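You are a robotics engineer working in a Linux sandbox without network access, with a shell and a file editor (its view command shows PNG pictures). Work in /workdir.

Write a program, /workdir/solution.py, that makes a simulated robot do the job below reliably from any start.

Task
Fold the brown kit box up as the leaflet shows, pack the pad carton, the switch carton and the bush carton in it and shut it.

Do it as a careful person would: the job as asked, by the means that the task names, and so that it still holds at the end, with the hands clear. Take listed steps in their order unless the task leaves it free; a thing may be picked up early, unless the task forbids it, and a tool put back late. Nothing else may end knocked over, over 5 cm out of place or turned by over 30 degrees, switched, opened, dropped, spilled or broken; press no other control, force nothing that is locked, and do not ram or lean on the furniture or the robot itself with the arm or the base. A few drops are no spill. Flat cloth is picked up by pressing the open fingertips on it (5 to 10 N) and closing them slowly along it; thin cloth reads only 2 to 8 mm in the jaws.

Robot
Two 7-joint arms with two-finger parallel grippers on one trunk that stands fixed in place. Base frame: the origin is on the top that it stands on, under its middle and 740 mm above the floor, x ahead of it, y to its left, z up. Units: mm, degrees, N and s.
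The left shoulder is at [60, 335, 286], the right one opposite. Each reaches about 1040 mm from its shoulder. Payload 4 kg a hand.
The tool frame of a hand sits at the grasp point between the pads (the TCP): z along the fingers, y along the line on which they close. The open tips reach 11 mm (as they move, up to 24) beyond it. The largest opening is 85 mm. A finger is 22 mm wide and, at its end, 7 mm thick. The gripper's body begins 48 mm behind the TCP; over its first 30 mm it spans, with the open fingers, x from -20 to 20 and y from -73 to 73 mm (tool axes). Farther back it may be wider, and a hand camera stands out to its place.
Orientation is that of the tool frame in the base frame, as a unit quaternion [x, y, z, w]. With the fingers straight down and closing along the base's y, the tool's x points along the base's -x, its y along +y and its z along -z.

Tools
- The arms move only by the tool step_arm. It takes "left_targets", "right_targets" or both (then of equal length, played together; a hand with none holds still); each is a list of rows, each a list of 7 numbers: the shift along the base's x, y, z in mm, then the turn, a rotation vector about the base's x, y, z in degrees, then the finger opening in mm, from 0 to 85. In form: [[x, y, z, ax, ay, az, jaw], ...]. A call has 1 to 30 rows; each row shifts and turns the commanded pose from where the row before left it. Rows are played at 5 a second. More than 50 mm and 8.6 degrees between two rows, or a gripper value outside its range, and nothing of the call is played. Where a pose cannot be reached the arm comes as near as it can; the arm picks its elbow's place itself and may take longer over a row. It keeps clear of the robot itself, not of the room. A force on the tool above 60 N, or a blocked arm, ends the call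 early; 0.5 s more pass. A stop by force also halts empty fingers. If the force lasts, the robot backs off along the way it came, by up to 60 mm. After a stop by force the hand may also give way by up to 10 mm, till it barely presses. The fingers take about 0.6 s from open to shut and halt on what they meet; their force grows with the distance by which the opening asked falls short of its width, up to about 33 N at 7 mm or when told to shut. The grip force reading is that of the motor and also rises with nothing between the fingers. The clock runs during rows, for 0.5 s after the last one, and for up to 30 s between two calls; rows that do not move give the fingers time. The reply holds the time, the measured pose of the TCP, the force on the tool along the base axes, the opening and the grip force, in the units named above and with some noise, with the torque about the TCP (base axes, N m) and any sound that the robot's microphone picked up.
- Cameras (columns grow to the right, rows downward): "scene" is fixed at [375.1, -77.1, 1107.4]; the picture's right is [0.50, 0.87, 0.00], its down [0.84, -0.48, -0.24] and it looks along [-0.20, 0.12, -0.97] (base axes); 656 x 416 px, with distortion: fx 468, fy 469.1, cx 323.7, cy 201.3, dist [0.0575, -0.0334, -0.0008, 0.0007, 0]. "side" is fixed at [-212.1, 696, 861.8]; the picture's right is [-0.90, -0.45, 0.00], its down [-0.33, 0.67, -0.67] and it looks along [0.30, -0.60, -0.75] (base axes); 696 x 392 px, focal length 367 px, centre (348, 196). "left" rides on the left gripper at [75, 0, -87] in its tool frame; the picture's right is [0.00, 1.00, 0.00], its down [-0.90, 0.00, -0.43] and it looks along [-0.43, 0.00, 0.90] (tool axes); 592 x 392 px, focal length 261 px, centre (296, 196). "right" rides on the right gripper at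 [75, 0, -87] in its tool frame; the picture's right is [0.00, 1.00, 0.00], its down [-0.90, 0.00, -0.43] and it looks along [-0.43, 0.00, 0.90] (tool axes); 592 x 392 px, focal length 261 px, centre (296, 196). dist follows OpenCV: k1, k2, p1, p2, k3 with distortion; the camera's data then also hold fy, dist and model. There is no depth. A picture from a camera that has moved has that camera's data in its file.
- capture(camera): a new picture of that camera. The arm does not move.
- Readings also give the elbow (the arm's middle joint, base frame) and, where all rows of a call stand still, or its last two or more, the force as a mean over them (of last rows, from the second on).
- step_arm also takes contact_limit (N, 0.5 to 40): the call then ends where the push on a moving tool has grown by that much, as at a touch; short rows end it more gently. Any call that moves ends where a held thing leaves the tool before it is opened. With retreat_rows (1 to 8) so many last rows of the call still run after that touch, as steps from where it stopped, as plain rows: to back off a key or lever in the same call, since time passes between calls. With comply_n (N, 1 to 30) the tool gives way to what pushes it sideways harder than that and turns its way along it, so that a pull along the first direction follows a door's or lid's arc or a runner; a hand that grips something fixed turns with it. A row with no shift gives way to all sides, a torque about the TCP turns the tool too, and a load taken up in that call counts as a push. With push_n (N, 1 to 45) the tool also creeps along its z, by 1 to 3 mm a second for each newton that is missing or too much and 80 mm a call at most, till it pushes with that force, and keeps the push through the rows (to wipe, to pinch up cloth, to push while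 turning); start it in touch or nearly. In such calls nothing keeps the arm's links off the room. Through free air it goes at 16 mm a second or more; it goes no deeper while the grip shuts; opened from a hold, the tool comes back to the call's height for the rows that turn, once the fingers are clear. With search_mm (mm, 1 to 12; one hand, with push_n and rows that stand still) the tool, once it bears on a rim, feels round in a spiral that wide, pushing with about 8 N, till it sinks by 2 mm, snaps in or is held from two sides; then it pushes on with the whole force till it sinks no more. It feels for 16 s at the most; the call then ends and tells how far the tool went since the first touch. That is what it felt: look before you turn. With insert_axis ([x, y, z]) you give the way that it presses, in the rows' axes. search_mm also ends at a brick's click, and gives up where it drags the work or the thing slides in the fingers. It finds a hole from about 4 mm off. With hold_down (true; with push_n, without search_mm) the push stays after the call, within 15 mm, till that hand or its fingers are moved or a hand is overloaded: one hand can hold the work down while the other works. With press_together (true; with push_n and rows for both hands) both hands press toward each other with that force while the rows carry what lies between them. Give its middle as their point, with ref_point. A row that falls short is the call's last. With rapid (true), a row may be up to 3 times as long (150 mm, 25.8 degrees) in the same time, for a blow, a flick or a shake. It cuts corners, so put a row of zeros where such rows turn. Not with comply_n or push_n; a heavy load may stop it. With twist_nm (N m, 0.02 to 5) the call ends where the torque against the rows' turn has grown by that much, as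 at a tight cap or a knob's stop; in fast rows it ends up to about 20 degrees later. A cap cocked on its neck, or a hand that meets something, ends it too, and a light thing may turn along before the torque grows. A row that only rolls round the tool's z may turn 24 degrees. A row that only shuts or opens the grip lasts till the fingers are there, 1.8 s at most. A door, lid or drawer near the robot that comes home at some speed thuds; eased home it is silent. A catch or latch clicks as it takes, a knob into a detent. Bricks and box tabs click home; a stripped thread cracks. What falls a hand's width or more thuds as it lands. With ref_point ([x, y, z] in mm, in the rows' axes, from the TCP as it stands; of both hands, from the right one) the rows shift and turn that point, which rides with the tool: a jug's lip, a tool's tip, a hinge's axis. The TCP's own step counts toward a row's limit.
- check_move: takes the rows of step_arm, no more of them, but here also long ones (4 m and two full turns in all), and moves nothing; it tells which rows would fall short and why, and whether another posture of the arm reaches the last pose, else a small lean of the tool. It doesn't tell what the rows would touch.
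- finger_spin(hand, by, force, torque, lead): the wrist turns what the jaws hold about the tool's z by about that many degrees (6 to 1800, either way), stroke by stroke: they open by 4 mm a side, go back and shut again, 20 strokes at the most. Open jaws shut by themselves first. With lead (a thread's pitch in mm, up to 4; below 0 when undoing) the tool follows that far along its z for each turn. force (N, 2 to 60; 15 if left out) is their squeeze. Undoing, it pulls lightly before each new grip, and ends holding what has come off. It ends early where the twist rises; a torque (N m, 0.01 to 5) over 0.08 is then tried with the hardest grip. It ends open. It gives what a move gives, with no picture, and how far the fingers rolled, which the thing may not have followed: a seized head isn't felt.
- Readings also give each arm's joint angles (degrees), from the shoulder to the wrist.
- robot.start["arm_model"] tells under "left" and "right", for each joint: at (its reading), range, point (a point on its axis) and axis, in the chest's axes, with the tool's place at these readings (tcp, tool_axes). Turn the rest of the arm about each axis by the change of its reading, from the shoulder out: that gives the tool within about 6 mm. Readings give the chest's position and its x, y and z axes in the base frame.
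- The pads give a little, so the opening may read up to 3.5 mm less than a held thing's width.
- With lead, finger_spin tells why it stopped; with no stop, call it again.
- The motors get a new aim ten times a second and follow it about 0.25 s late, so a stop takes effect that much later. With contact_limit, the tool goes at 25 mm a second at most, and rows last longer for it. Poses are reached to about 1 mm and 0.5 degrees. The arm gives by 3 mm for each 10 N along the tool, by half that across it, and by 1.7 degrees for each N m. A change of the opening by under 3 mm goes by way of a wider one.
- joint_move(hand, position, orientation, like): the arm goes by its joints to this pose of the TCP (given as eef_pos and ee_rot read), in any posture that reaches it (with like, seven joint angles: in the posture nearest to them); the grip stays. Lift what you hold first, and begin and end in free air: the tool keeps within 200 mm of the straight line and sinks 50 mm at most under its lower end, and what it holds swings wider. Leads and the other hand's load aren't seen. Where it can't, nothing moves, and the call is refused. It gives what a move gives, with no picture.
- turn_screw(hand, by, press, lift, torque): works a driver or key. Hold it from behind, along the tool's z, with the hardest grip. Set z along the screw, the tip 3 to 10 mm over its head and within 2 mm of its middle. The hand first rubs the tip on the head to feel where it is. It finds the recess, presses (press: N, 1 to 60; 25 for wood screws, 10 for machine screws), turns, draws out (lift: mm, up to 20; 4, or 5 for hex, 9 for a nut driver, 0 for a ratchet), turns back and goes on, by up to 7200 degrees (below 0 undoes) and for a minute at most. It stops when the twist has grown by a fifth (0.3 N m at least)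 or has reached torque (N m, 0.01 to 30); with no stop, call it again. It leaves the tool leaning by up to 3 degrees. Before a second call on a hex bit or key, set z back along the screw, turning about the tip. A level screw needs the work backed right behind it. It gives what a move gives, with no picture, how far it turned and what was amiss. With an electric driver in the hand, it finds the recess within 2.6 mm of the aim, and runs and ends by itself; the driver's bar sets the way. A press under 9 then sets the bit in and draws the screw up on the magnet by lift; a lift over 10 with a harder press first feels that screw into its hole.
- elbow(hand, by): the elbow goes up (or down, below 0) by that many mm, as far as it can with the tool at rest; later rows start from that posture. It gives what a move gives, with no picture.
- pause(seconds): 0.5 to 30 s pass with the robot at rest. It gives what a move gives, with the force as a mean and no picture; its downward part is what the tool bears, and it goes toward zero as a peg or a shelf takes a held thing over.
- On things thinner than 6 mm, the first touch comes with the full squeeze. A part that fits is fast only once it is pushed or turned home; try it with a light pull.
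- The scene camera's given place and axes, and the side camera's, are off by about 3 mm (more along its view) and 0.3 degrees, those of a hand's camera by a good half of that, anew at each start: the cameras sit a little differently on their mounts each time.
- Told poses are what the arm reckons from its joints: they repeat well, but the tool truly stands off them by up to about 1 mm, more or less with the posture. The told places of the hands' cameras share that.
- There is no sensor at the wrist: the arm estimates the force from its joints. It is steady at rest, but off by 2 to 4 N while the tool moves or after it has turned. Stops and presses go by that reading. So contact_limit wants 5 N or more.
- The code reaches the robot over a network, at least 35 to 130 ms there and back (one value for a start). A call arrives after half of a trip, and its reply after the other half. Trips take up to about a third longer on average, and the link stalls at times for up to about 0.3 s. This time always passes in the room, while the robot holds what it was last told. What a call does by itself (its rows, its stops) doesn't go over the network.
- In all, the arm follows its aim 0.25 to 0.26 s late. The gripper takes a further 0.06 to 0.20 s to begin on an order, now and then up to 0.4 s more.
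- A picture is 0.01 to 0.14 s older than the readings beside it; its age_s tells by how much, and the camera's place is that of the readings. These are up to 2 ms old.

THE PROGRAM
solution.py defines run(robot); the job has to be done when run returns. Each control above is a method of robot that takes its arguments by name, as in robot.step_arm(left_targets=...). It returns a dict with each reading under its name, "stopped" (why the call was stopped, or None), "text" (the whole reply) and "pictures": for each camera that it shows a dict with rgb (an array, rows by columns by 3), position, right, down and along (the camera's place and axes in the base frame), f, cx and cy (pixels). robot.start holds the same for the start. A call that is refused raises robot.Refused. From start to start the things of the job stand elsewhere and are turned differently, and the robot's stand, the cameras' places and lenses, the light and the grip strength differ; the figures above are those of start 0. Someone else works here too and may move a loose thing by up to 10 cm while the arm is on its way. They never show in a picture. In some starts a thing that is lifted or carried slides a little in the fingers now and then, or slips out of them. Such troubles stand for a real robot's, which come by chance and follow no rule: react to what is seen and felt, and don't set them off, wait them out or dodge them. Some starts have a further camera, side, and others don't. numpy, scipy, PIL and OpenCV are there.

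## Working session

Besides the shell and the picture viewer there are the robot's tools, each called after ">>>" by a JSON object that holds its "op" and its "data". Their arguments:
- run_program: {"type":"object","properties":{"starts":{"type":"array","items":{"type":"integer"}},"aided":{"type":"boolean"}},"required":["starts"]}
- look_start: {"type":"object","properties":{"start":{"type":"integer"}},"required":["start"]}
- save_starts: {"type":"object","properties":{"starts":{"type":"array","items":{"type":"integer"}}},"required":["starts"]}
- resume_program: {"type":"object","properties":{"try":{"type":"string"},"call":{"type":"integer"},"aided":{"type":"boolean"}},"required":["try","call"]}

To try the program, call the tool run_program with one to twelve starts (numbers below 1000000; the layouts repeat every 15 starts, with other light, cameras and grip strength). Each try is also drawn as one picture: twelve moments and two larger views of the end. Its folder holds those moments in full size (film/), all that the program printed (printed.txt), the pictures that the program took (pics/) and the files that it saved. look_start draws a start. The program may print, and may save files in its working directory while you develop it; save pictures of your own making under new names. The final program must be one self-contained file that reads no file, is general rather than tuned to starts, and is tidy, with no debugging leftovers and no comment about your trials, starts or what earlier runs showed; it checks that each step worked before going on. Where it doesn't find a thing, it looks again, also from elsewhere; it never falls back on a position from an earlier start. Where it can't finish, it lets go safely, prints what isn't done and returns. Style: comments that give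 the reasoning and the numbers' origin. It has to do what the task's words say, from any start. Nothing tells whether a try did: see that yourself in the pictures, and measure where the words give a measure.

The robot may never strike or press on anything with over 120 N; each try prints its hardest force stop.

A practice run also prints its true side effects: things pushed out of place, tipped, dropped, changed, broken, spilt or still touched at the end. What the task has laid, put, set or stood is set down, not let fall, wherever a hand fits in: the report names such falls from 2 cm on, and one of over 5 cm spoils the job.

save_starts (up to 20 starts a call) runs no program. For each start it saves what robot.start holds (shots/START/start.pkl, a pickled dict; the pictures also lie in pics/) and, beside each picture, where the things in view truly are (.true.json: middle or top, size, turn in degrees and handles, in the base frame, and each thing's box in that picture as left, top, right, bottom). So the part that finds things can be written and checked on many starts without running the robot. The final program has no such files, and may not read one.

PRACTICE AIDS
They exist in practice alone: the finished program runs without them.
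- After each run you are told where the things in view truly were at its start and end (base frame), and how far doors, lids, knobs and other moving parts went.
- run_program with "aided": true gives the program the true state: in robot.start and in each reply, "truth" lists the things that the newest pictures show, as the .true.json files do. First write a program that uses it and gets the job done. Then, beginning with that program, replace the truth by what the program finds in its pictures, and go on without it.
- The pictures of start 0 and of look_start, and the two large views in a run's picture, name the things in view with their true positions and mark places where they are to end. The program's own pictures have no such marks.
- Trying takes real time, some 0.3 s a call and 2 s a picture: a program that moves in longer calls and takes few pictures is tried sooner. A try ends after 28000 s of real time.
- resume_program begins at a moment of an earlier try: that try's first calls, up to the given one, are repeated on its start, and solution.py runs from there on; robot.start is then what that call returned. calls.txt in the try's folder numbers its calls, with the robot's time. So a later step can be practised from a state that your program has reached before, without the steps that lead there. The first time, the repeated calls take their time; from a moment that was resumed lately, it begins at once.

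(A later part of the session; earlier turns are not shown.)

```bash
cd /workdir && ls -la . src && wc -l src/*.py && cat build && cat e.py
```

```text
.:
total 272
drwxr-xr-x  8 agent agent   4096 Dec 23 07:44 .
drwxr-xr-x 22 root  root    4096 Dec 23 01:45 ..
-rwxr-xr-x  1 agent agent    869 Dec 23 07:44 an
-rwxr-xr-x  1 agent agent     58 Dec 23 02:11 build
-rwxr-xr-x  1 agent agent    834 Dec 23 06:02 cp
-rw-r--r--  1 agent agent   1048 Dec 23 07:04 e.py
-rw-r--r--  1 agent agent    348 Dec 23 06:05 ed.py
-rwxr-xr-x  1 agent agent    141 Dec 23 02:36 f
-rw-r--r--  1 agent agent   2961 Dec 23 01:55 kin.py
-rwxr-xr-x  1 agent agent    133 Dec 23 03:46 l2
-rw-r--r--  1 agent agent    883 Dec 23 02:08 lay.py
-rwxr-xr-x  1 agent agent    141 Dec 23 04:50 lg
-rw-r--r--  1 agent agent    503 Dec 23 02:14 maps.py
-rwxr-xr-x  1 agent agent    211 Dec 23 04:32 mm
-rw-r--r--  1 agent agent   4231 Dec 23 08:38 mock.py
-rw-r--r--  1 agent agent    955 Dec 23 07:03 ov.py
drwxr-xr-x  2 agent agent   4096 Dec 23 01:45 pics
-rw-r--r--  1 agent agent   6833 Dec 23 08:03 prim.py
-rw-r--r--  1 agent agent    780 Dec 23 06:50 pv.py
-rwxr-xr-x  1 agent agent     93 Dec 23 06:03 py
drwxr-xr-x 61 agent agent   4096 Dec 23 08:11 runs
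-rw-r--r--  1 agent agent   1015 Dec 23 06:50 rv.py
-rwxr-xr-x  1 agent agent    625 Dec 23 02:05 sh
drwxr-xr-x 22 agent agent   4096 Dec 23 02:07 shots
-rw-r--r--  1 agent agent  11540 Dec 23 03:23 sim.py
-rw-r--r--  1 agent agent 118052 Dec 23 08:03 solution.py
drwxr-xr-x  2 agent agent   4096 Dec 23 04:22 src
drwxr-xr-x  3 agent agent   4096 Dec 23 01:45 start0
-rw-r--r--  1 agent agent   1611 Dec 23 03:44 t1.py
-rw-r--r--  1 agent agent    977 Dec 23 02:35 t2.py
-rw-r--r--  1 agent agent   1113 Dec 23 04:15 t3.py
drwxr-xr-x  4 agent agent   4096 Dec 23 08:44 tmp
-rw-r--r--  1 agent agent   1148 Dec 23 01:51 vis.py

src:
total 136
drwxr-xr-x 2 agent agent  4096 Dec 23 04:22 .
drwxr-xr-x 8 agent agent  4096 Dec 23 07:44 ..
-rw-r--r-- 1 agent agent  4344 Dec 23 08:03 p1_geometry.py
-rw-r--r-- 1 agent agent 19091 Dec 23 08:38 p2_arm.py
-rw-r--r-- 1 agent agent  4395 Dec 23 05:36 p3_box.py
-rw-r--r-- 1 agent agent 13297 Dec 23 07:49 p4_jobs.py
-rw-r--r-- 1 agent agent 12295 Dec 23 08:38 p4b_plan.py
-rw-r--r-- 1 agent agent 20399 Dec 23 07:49 p5_sight.py
-rw-r--r-- 1 agent agent 10908 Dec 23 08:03 p5b_eyes.py
-rw-r--r-- 1 agent agent 25973 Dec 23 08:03 p6_work.py
   165 src/p1_geometry.py
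   377 src/p2_arm.py
    91 src/p3_box.py
   250 src/p4_jobs.py
   236 src/p4b_plan.py
   391 src/p5_sight.py
   209 src/p5b_eyes.py
   495 src/p6_work.py
  2214 total
#!/bin/bash
cd /workdir; cat src/p*.py "$@" > solution.py
ROOMS=[([52.0, 162.0], [[-85.0, 155.0, 89.6], [-135.0, 97.5, 80.6]]), ([284.0, 333.0], [[310.0, 185.0, -134.9], [435.0, 195.0, -146.9]]), ([145.0, -140.0], [[-85.0, -150.0, 89.9], [-135.0, -165.0, 101.9]]), ([223.0, 270.0], [[235.0, 115.0, -135.0], [307.5, 135.0, -135.0]]), ([264.0, 379.0], [[300.0, 185.0, -135.1], [427.5, 202.5, -147.3]]), ([260.0, 400.0], [[305.0, 185.0, -135.3], [330.0, 157.5, -131.7]]), ([269.0, 377.0], [[305.0, 180.0, -135.3], [330.0, 142.5, -147.3]]), ([300.0, 343.0], [[305.0, 190.0, -135.0], [427.5, 187.5, -126.0]]), ([190.0, 145.0], [[-35.0, 185.0, 90.0], [-75.0, 105.0, 90.0]]), ([203.0, 127.0], [[-30.0, 210.0, 89.4], [-90.0, 165.0, 90.0]]), ([55.0, 159.0], [[-80.0, 200.0, 90.0], [-150.0, 105.0, 99.0]]), ([314.0, 388.0], [[310.0, 180.0, -134.7], [435.0, 165.0, -132.1]]), ([102.0, 167.0], [[-30.0, 195.0, 90.1], [-112.5, 270.0, 96.1]]), ([206.0, 135.0], [[-35.0, 195.0, 89.3], [-127.5, 120.0, 101.9]]), ([259.0, 337.0], [[310.0, 190.0, -135.1], [360.0, 120.0, -150.1]])]
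LAYOUT=0
def run(robot): harness(robot,W)
```

```bash
cd /workdir && cat src/p1_geometry.py src/p2_arm.py
```

```text
import contextlib
import itertools
import re
from collections import namedtuple

import cv2
import numpy as np
from scipy import ndimage, optimize
from scipy.sparse.csgraph import dijkstra
from scipy.spatial import cKDTree
from scipy.spatial.distance import cdist
from scipy.spatial.transform import Rotation

# ---------------------------------------------------------------- geometry

X, Y, Z = np.eye(3)
HANDS = ("left", "right")
OTHER = {"left": "right", "right": "left"}
Pose = namedtuple("Pose", "p R jaw")  # a hand: TCP, tool axes as columns, opening


class Trouble(Exception):
    """A step could not be done."""


class Unreachable(Trouble):
    """The arms can't do a thing where it lies."""


class Blocked(Trouble):
    """An arm finds no way to a posture."""

    def __init__(self, hand, q):
        super().__init__("the %s arm finds no free way" % hand)
        self.goal = hand, q


def _turn(degrees, i, j):
    a = np.radians(degrees)
    m = np.zeros(np.shape(a) + (3, 3))
    m[..., 3 - i - j, 3 - i - j] = 1
    m[..., i, i] = m[..., j, j] = np.cos(a)
    m[..., j, i] = np.sin(a)
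    m[..., i, j] = -m[..., j, i]
    return m


def rx(degrees):
    return _turn(degrees, 1, 2)


def ry(degrees):
    return _turn(degrees, 2, 0)


def rz(degrees):
    return _turn(degrees, 0, 1)


def about(axis, degrees):
    return Rotation.from_rotvec(np.asarray(axis, float) * degrees, degrees=True).as_matrix()


def sin(degrees):
    return np.sin(np.radians(degrees))


def cos(degrees):
    return np.cos(np.radians(degrees))


def atan2(y, x):
    return np.degrees(np.arctan2(y, x))


def acos(x):
    return np.degrees(np.arccos(np.clip(x, -1, 1)))


def wrap(degrees):
    return (degrees + 180) % 360 - 180


def norm(v):
    return np.sqrt(np.einsum("...i,...i->...", v, v))


def unit(v):
    v = np.asarray(v, float)
    return v / np.maximum(norm(v), 1e-9)[..., None]


def turn_between(r0, r1):
    return Rotation.from_matrix(r1 @ r0.T).as_rotvec(degrees=True)


class Place(namedtuple("Place", "x y yaw")):
    """Where a thing lies on the bench."""

    def to_base(self, points):
        return np.asarray(points, float) @ rz(self.yaw).T + [self.x, self.y, 0]

    def from_base(self, points):
        return (np.asarray(points, float) - [self.x, self.y, 0]) @ rz(self.yaw)

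    def pose(self, pose):
        return Pose(self.to_base(pose.p), rz(self.yaw) @ pose.R, pose.jaw)


def lay(points, places):
    """A thing's points with it lying at each of an array of places."""
    return points @ np.swapaxes(rz(places[:, 2]), 1, 2) + (places * [1, 1, 0])[:, None]


def ramp(value, low, high):
    return np.clip((value - low) / (high - low), 0, 1)


def oblong(length, width, z=0.0, x=0.0):
    return np.array([[-1, -1, 0], [1, -1, 0], [1, 1, 0], [-1, 1, 0]]) * [length / 2, width / 2, 0] + [x, 0, z]


def grid(xs, ys, yaws):
    return np.stack(np.meshgrid(xs, ys, yaws), -1).reshape(-1, 3).astype(float)


def between(a, b, mm, degrees, jaw=85.0):
    """The poses after a up to b, in steps no longer than those given."""
    turn = turn_between(a.R, b.R)
    n = int(max(norm(b.p - a.p) / mm, norm(turn) / degrees, abs(b.jaw - a.jaw) / jaw)) + 1
    return [Pose(a.p + (b.p - a.p) * t, about(turn, t) @ a.R, a.jaw + (b.jaw - a.jaw) * t)
            for t in np.arange(1, n + 1) / n]


def filled(path, mm=25.0, degrees=8.0):
    return path[:1] + [p for a, b in zip(path, path[1:]) for p in between(a, b, mm, degrees)]


def stacked(paths):
    """Paths of equal length as one Pose of arrays (step, path, ...)."""
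    return Pose(*(np.array([[pose[k] for pose in step] for step in zip(*paths)]) for k in range(3)))


def shifted(pose, by):
    return Pose(pose.p + by, pose.R, pose.jaw)


def reach(jaw):
    """How far the fingertips stand beyond the TCP: they swing on links of 57.5 mm,
    from 11 mm when open to 24 mm when shut."""
    return np.sqrt(57.5 ** 2 - (jaw / 2 - 5.5) ** 2) - 33.0


def tip_at(point, axes, jaw, y=0.0, x=0.0):
    """The pose that puts the spot (x, y) of the fingertips' plane at a point."""
    return Pose(np.asarray(point, float) - axes @ [x, y, reach(jaw)], axes, float(jaw))


def facing(z, x):
    """Tool axes with the fingers along z and the camera towards x."""
    z = unit(z)
    x = unit(x - z * np.dot(x, z))
    return np.column_stack([x, np.cross(z, x), z])


# ---------------------------------------------------------------- the arms

# From robot.start["arm_model"] turned back to zero. The right arm is the left one's
# mirror image and has the same readings.
SHOULDER = np.array([60.0, 330.0, 285.7])
UPPER = np.array([0.0, 11.75, 420.76])
FORE = np.array([0.0, -12.9, 314.36])
WRIST_TO_TCP = 309.5
LOW = np.array([-175.0, -126, -175, 12, -175, -117, -175])  # the elbow is kept from going straight
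HIGH = np.array([175.0, 126, 175, 145, 175, 117, 175])
MIRROR = {"left": np.ones(3), "right": np.array([1.0, -1.0, 1.0])}

# Balls (x, y, z, radius; tool frame) that cover the hand, as measured in pictures:
# palm, body, wrist, the block behind, the camera and the wide housing over the camera.
HAND_BALLS = np.array([
    [0, 0, -68, 27], [0, 0, -108, 43], [0, 0, -150, 43], [0, 0, -200, 43], [0, 0, -255, 48],
    [-42, 0, -93, 25], [80, 0, -98, 24], [58, 26, -150, 28], [58, -26, -150, 28]], float)
ARM_RADII = np.array([52.0, 52, 52, 54, 62, 50, 48, 46, 56])
RADII = np.r_[ARM_RADII, HAND_BALLS[:, 3], [13, 13, 21, 21, 20, 20]]
TIPS = slice(18, 20)
Options = namedtuple("Options", "path q merit")

# The robot's fixed parts as rods (end, end, radius), as measured in pictures: the two
# arms' columns, and the camera post's foot, plate, pole and head (whichever way it's turned).
STAND = [((60, 330, 0), (60, 330, 290), 54), ((60, -330, 0), (60, -330, 290), 54),
         ((0, 0, 0), (0, 0, 35), 50), ((-110, 16, 88), (50, 16, 88), 21),
         ((-110, -16, 88), (50, -16, 88), 21), ((-10, 0, 100), (-185, 0, 865), 24),
         ((-175, 0, 860), (-155, 0, 845), 95)]


def forward(hand, q):
    """Elbow, wrist, TCP and tool axes at joint angles q (any number of postures)."""
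    q, m = np.asarray(q, float), MIRROR[hand]
    a = rz(-q[..., 0]) @ ry(q[..., 1])
    b = a @ rz(q[..., 2]) @ ry(q[..., 3])
    tool = b @ rz(q[..., 4]) @ ry(q[..., 5]) @ rz(q[..., 6] + 180)
    elbow = SHOULDER + a @ UPPER
    wrist = elbow + b @ FORE
    return elbow * m, wrist * m, (wrist + WRIST_TO_TCP * tool[..., 2]) * m, tool * m * m[:, None]


def postures(hand, p, axes, swivels):
    """Joint angles (..., posture, joint) for any number of poses, with the elbow swung out of
    the upright by each of some angles and the wrist bent either way. A pose out of reach gets
    an elbow that is past its range."""
    m, swivel = MIRROR[hand], np.asarray(swivels, float)[:, None]
    tool = (axes * m * m[:, None])[..., None, :, :]
    aim = wrist = p[..., None, :] * m - WRIST_TO_TCP * tool[..., 2] - SHOULDER
    for _ in range(3):  # the links' small sideways offsets are taken up by iterating
        line, d = unit(aim), np.clip(norm(aim), 110, 735)[..., None]
        side = unit(np.cross(Z, line))
        along = (UPPER[2] ** 2 - FORE[2] ** 2 + d * d) / (2 * d)
        elbow = along * line + np.sqrt(UPPER[2] ** 2 - along ** 2) * (
            cos(swivel) * np.cross(line, side) + sin(swivel) * side)
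        q1, q2 = -atan2(elbow[..., 1], elbow[..., 0]), acos(elbow[..., 2] / UPPER[2])
        a = rz(-q1) @ ry(q2)
        fore = np.einsum("...ji,...j->...i", a, line * d - elbow)
        q3, q4 = atan2(fore[..., 1], fore[..., 0]), acos(fore[..., 2] / FORE[2])
        b = a @ rz(q3) @ ry(q4)
        aim = wrist - UPPER[1] * a[..., 1] - FORE[1] * b[..., 1]
    c = np.swapaxes(b, -1, -2) @ tool * [-1, -1, 1]
    return np.concatenate([np.stack(
        [q1, q2, q3, q4, atan2(way * c[..., 1, 2], way * c[..., 0, 2]), way * acos(c[..., 2, 2]),
         atan2(way * c[..., 2, 1], -way * c[..., 2, 0])], -1) for way in (1, -1)], -2)


def compliance(hand, q):
    """How far the TCP gives (mm) for each newton: the 0.3 mm of the robot's description, and
    more at full stretch, where the four large joints yield (1100 N m a radian, as measured)."""
    levers = (forward(hand, q + 0.01 * np.eye(7)[:4])[2] - forward(hand, q)[2]) / np.radians(0.01)
    return 0.3 * np.eye(3) + levers.T @ levers / 1100e3


def joint_room(q):
    """Degrees left to the nearest end of a joint's range. The folded elbow's count double:
    that limit is one of distance alone."""
    return np.minimum(q - LOW, (HIGH - q) * [1, 1, 1, 2, 1, 1, 1]).min(-1)


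def swing(q0, q1):
    """How far apart two postures are; a roll of the hand counts for little."""
    return np.abs((q1 - q0) * [1, 1, 1, 1, 1, 1, 0.4]).max(-1)


def follow(hand, q, path):
    """The joint angles (pose, posture, joint) that step_arm takes along a path from each of
    the postures q: it moves the joints as little as it can. Also each posture's worst miss."""
    m, q = MIRROR[hand], np.array(q, float)
    trace, miss = [], np.zeros(len(q))
    for pose in path:
        tool = pose.R * m * m[:, None]
        aim = pose.p * m - WRIST_TO_TCP * tool[:, 2]
        for _ in range(3):
            frames = [rz(-q[:, 0])]
            for k, turn in enumerate((ry, rz, ry, rz, ry, rz), 1):
                frames.append(frames[-1] @ turn(q[:, k]))
            axes = np.stack([f[..., 1 if k % 2 else 2] for k, f in enumerate(frames)], 1)
            axes[:, 0] *= -1
            fore = frames[3] @ FORE
            arm = frames[1] @ UPPER + fore
            levers = np.stack([arm, arm, fore, fore, 0 * arm, 0 * arm, 0 * arm], 1)
            jacobian = np.concatenate([np.cross(axes, levers) / 300, axes], 2)
            d = tool @ np.swapaxes(frames[6] * [-1, -1, 1], 1, 2)
            twist = np.stack([d[:, 2, 1] - d[:, 1, 2], d[:, 0, 2] - d[:, 2, 0],
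                              d[:, 1, 0] - d[:, 0, 1]], 1) / 2
            error = np.concatenate([(aim - SHOULDER - arm) / 300, twist], 1)
            square = np.swapaxes(jacobian, 1, 2) @ jacobian + 1e-3 * np.eye(6)
            q = q + np.degrees((jacobian @ np.linalg.solve(square, error[..., None]))[..., 0])
        miss = np.maximum(miss, 300 * norm(error))
        trace.append(q)
    return np.array(trace), miss


def hand_balls(p, axes, jaw):
    """The middles of the balls that cover a hand; the last six are tips and knuckles."""
    jaw = np.asarray(jaw, float)
    fingers = [np.stack([0 * jaw, way * y, z], -1)
               for y, z in ((jaw / 2 + 4, reach(jaw) - 14), (jaw / 2 + 16, reach(jaw) - 48),
                            (46 + jaw / 6, -62 - jaw / 5)) for way in (1, -1)]
    fixed = np.broadcast_to(HAND_BALLS[:, :3], jaw.shape + (len(HAND_BALLS), 3))
    local = np.concatenate([fixed, np.stack(fingers, -2)], -2)
    return local @ np.swapaxes(axes, -1, -2) + p[..., None, :]


def arm_balls(hand, q, jaw):
    """The middles of the balls (RADII) that cover an arm and its hand."""
    elbow, wrist, p, axes = forward(hand, q)
    shoulder = SHOULDER * MIRROR[hand]
    links = [shoulder + (elbow - shoulder) * t for t in (0.2, 0.4, 0.6, 0.8, 1.0)]
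    links += [elbow + (wrist - elbow) * t for t in (0.25, 0.5, 0.75, 1.0)]
    return np.concatenate([np.stack(links, -2), hand_balls(p, axes, jaw)], -2)


def to_rod(points, a, b):
    d, w = np.subtract(b, a, dtype=float), points - a
    t = np.clip(np.einsum("...i,...i->...", w, d) / norm(d) ** 2, 0, 1)
    return norm(w - t[..., None] * d)


def to_stand(points):
    return np.min([to_rod(points, a, b) - r for a, b, r in STAND], 0)


def to_balls(points, middles, radii):
    """Each point's distance from the nearest of some balls."""
    return (cdist(points.reshape(-1, 3), middles) - radii).min(-1).reshape(points.shape[:-1])


def hand_gap(pose, dots):
    """The least gap between some dots and a hand without its fingers' last 38 mm. The fingers'
    links form a wedge, 39 mm thick, that widens by 32 mm a side at once and then up to 62."""
    local = (dots - pose.p) @ pose.R
    x, y, z = np.abs(local[:, 0]), np.abs(local[:, 1]) - pose.jaw / 2, local[:, 2] - reach(pose.jaw)
    wedge = np.max([x - 19.5, z + 38, 0.47 * (y - 15) + 0.88 * (z + 38), 0.78 * (y - 32) + 0.62 * (z + 47),
                    y - 62 + pose.jaw / 3, -z - 120], 0)
    return np.minimum(wedge, to_balls(local, HAND_BALLS[:, :3], HAND_BALLS[:, 3])).min(initial=500)


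BENCH = (1200.0, 750.0)


def block(place, faces):
    """A convex block as rows of outward normal and offset, from a normal and a point a face."""
    return np.array([[*n, n @ place.to_base(point)]
                     for normal, point in faces for n in [rz(place.yaw) @ unit(normal)]])


class Room:
    """What the arms keep clear of: the bench, the wall along its back, the leaflet's wedge of
    420 by 193 by 265 mm, and the robot's own stand."""

    def __init__(self, bench, leaflet):
        self.bench = bench
        self.barred = []  # hands and postures to which no way was found
        self.blocks = [block(bench, [(-Y, BENCH[1] / 2 * Y)]), block(leaflet, [
            (X, 212 * X), (-X, -212 * X), (Z, 268 * Z), (rx(62) @ Z, -3 * Y), (rx(8) @ Y, 196 * Y)])]

    def inside(self, points):
        """How far points lie inside the bench's edge."""
        return (np.array(BENCH) / 2 - np.abs(self.bench.from_base(points)[..., :2])).min(-1)

    def places(self, step, yaws):
        places = grid(*(np.arange(-size / 2, size / 2, step) for size in BENCH), yaws)
        return self.bench.to_base(places) + self.bench.yaw * Z

    def gaps(self, points, stand=True):
        gap = to_stand(points) if stand else np.inf
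        for faces in self.blocks:
            gap = np.minimum(gap, (points @ faces[:, :3].T - faces[:, 3]).max(-1))
        return gap

    def clearance(self, hand, q, jaw, others=(), floor=None):
        """The least gap between an arm and the room, itself and other sets of balls. Without
        a floor to stay over, the fingers may touch the bench and the hand come close to it."""
        balls = arm_balls(hand, q, jaw)
        gap = self.gaps(balls)
        gap[..., :2] = 500  # the upper arm grows out of its column
        upper = to_rod(balls[..., 9:, :], SHOULDER * MIRROR[hand], balls[..., 4:5, :]) - 50
        gap[..., 9:] = np.minimum(gap[..., 9:], upper)
        if floor is None:
            height = balls[..., 2] + 20
            height[..., TIPS] = 500
        else:
            height = balls[..., 2] - floor
        gap = np.minimum(gap, height)
        for middles, radii in others:
            gap = np.minimum(gap, to_balls(balls, middles, radii))
        return (gap - RADII).min(-1)

    def merit(self, hand, q, jaw, others=()):
        """How good a run of postures (step, ..., joint) is: below 0 it can't be played, at 1
        there is ample room both in the joints and round the arm."""
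        leap = np.abs(np.diff(q, axis=0, prepend=q[:1])).max((0, -1))
        room = np.minimum(joint_room(q), np.abs(q[..., 5]))  # a straight wrist makes the elbow swing
        merit = np.minimum((room.min(0) - 3) / 17, np.minimum((100 - leap) / 40, 1))
        fit = merit > 0
        if fit.any():
            jaw = np.broadcast_to(jaw, q.shape[:-1])
            gap = self.clearance(hand, q[:, fit], jaw[:, fit], others).min(0)
            merit[fit] = np.minimum(merit[fit], (gap - 6) / 34)
        return merit

    def options(self, hand, paths, others=(), swivels=(-35, 0, 35)):
        """The ways in which an arm could play any of some paths (a Pose of arrays: step, path),
        reckoned with the elbow's swing held fixed: each one's path, postures and merit."""
        span = norm(paths.p - WRIST_TO_TCP * paths.R[..., 2] - SHOULDER * MIRROR[hand])
        near = np.nonzero((span.min(0) > 240) & (span.max(0) < 730))[0]
        q = postures(hand, paths.p[:, near], paths.R[:, near], swivels)
        merit = self.merit(hand, q, paths.jaw[:, near, None], others)
        for barred in (posture for which, posture in self.barred[-3:] if which == hand):
            merit[np.abs(q[0] - barred)[..., :6].max(-1) < 40] = 0
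        path, posture = np.nonzero(merit > 0)
        return Options(near[path], q[:, path, posture], merit[path, posture])

    def rehearse(self, hand, q, path, others=()):
        """The postures that an arm will really go through along a path, and their merit."""
        path = filled(path)
        trace, miss = follow(hand, [q], path)
        merit = self.merit(hand, trace, np.array([[pose.jaw] for pose in path]), others)
        leap = np.abs(np.diff(trace, axis=0, prepend=trace[:1])).max()
        return trace[:, 0], min(merit[0], 2 - miss[0], (40 - leap) / 20)

    def way(self, hand, q0, q1, jaw, others, floor, shunned):
        """Postures that lead from q0 to q1 by straight lines in the joints: two random trees
        are grown till they meet, and the result is cut short. None if there is no way."""
        ends = np.array([q0, q1])
        end_gaps = self.clearance(hand, ends, jaw, others, floor)
        shunned = [(q, min(25, np.abs(ends - q)[:, :4].max(1).min() - 1)) for q in shunned]

        def advance(a, b):
            """The posture b, or one a little short of what bars the way to it."""
            line = np.linspace(a, b, int(swing(a, b) / 2.5) + 2)
            # 35 mm are asked for, less close to an end that has less itself.
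            near_end = end_gaps - 2 + 0.6 * swing(line[:, None], ends)
            free = self.clearance(hand, line, jaw, others, floor) >= np.minimum(35, near_end.min(1))
            for q, radius in shunned:
                free &= np.abs(line - q)[:, :4].max(1) > radius
            return b if free.all() else line[max(free.argmin() - 3, 0)]

        def grow(tree, aim):
            k = int(norm((np.array([branch[-1] for branch in tree]) - aim) * weight).argmin())
            new = advance(tree[k][-1], aim)
            if new is aim or swing(tree[k][-1], new) > 5:
                tree.append(tree[k] + [new])
                return new
            return None

        def cut_short(way):
            way = [way[0]] + [q for a, b in zip(way, way[1:]) for q in ((a + b) / 2, b)]
            short, k = way[:1], 0
            while k < len(way) - 1:
                k = next(j for j in range(len(way) - 1, k, -1) if j == k + 1 or advance(way[k], way[j]) is way[j])
                short.append(way[k])
            return short

        if advance(q0, q1) is q1:
            return [q0, q1]
        weight = np.array([1, 1.5, 1, 1.2, 0.6, 0.8, 0.3])
        chance, trees = np.random.default_rng(len(shunned)), ([[q0]], [[q1]])
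        for n in range(3000):
            aim = q0 + (q1 - q0) * chance.random(7) + chance.normal(0, min(15 + n / 20, 55), 7)
            aim[[1, 3]] *= chance.uniform((-0.6, 0.3), 1.0)  # the free space is overhead
            new = grow(trees[n % 2], np.clip(aim, LOW + 8, HIGH - 8))
            if new is not None and grow(trees[1 - n % 2], new) is new:
                return cut_short(cut_short(trees[1][-1] + trees[0][-1][-2::-1])[::-1])
        return None


class Arms:
    """Moves the robot, and keeps track of the poses that it has been told."""

    def __init__(self, robot):
        self.robot, self.room, self.clicks = robot, None, 0
        self.reply = robot.pause(seconds=0.5)
        self.told = {hand: self.measured(hand) for hand in HANDS}

    def measured(self, hand):
        return Pose(np.array(self.reply[hand + "_eef_pos"]),
                    Rotation.from_quat(self.reply[hand + "_ee_rot"]).as_matrix(),
                    float(np.clip(self.reply[hand + "_width"], 0, 85)))

    def joints(self, hand):
        return np.array(self.reply[hand + "_joint angles"])

    def force(self, hand):
        return np.array(self.reply[hand + "_wrist_force"])

    def balls(self, hand):
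        return arm_balls(hand, self.joints(hand), self.told[hand].jaw), RADII

    def wait(self, seconds):
        self.reply = self.robot.pause(seconds=seconds)

    def resync(self, hand):
        self.told[hand] = self.measured(hand)._replace(jaw=self.told[hand].jaw)

    def play(self, hand, path, mm=10.0, degrees=5.0, jaw=12.0, rest=0, laden=False, **options):
        """Take a hand through some poses, by at most so much a row. True if it got to the
        end, False if it was stopped or a pose was out of its reach."""
        poses = [p for a, b in zip([self.told[hand]] + path, path)
                 for p in between(a, b, mm, degrees, jaw)] + [path[-1]] * rest
        while poses:
            poses = between(self.told[hand], poses[0], 45, 8) + poses[1:]
            batch, poses = poses[:30], poses[30:]
            rows = [[*(b.p - a.p).tolist(), *turn_between(a.R, b.R).tolist(),
                     float(np.clip(b.jaw, 0, 85))] for a, b in zip([self.told[hand]] + batch, batch)]
            self.reply = self.robot.step_arm(**{hand + "_targets": rows}, **options)
            self.told[hand], text = batch[-1], self.reply["text"]
            self.clicks += sum(heard.count("click") for heard in re.findall("heard:.*", text))
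            if self.reply["stopped"] or "out of reach" in text:
                row = re.search(r"stopped in row (\d+)", text)
                done = min(int(row.group(1)), len(batch)) if row else len(batch)
                self.told[hand] = batch[done - 1]
                self.resync(hand)
                if laden or "left the tool" not in text:
                    return False
                poses = batch[done - 1:] + poses  # card that was only pressed on is reported too
        return True

    def travel(self, hand, pose, q, things, floor=25.0):
        """Go through free air to a pose in the posture q, clear of some sets of balls."""
        others = [self.balls(OTHER[hand])] + list(things)
        if self.told[hand].jaw > pose.jaw + 20:
            self.play(hand, [self.told[hand]._replace(jaw=pose.jaw)], jaw=30)
        jaw = self.told[hand].jaw
        shunned = []
        for _ in range(4):
            way = self.room.way(hand, self.joints(hand), q, jaw, others, floor, shunned)
            if way is None:
                break
            # joint_move picks its own way; over short hops that is the straight one.
            hops = [hop for a, b in zip(way, way[1:]) if swing(a, b) > 1
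                    for hop in np.linspace(a, b, int(swing(a, b) / 45) + 2)[1:]]
            shunned.append(next((hop for hop in hops if not self.hop(hand, hop)), None))
            if shunned[-1] is None:
                if norm(self.told[hand].p - pose.p) > 0.5 or abs(jaw - pose.jaw) > 0.5:
                    self.play(hand, [pose], jaw=30)
                return
        raise Blocked(hand, q)

    def hop(self, hand, q):
        """True if the arm got to a posture."""
        _, _, p, axes = forward(hand, q)
        try:
            self.reply = self.robot.joint_move(
                hand=hand, position=p.tolist(), like=q.tolist(),
                orientation=Rotation.from_matrix(axes).as_quat().tolist())
        except self.robot.Refused:
            self.note("refused", hand, q)  # dev
            now = self.joints(hand)
            return swing(now, q) > 24 and self.hop(hand, (now + q) / 2) and self.hop(hand, q)
        self.note("hop", hand, q)  # dev
        self.told[hand] = Pose(p, axes, self.told[hand].jaw)
        if self.reply["stopped"]:
            self.resync(hand)
            raise Trouble("the %s arm was stopped on its way" % hand)
        return swing(self.joints(hand), q) < 30
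```

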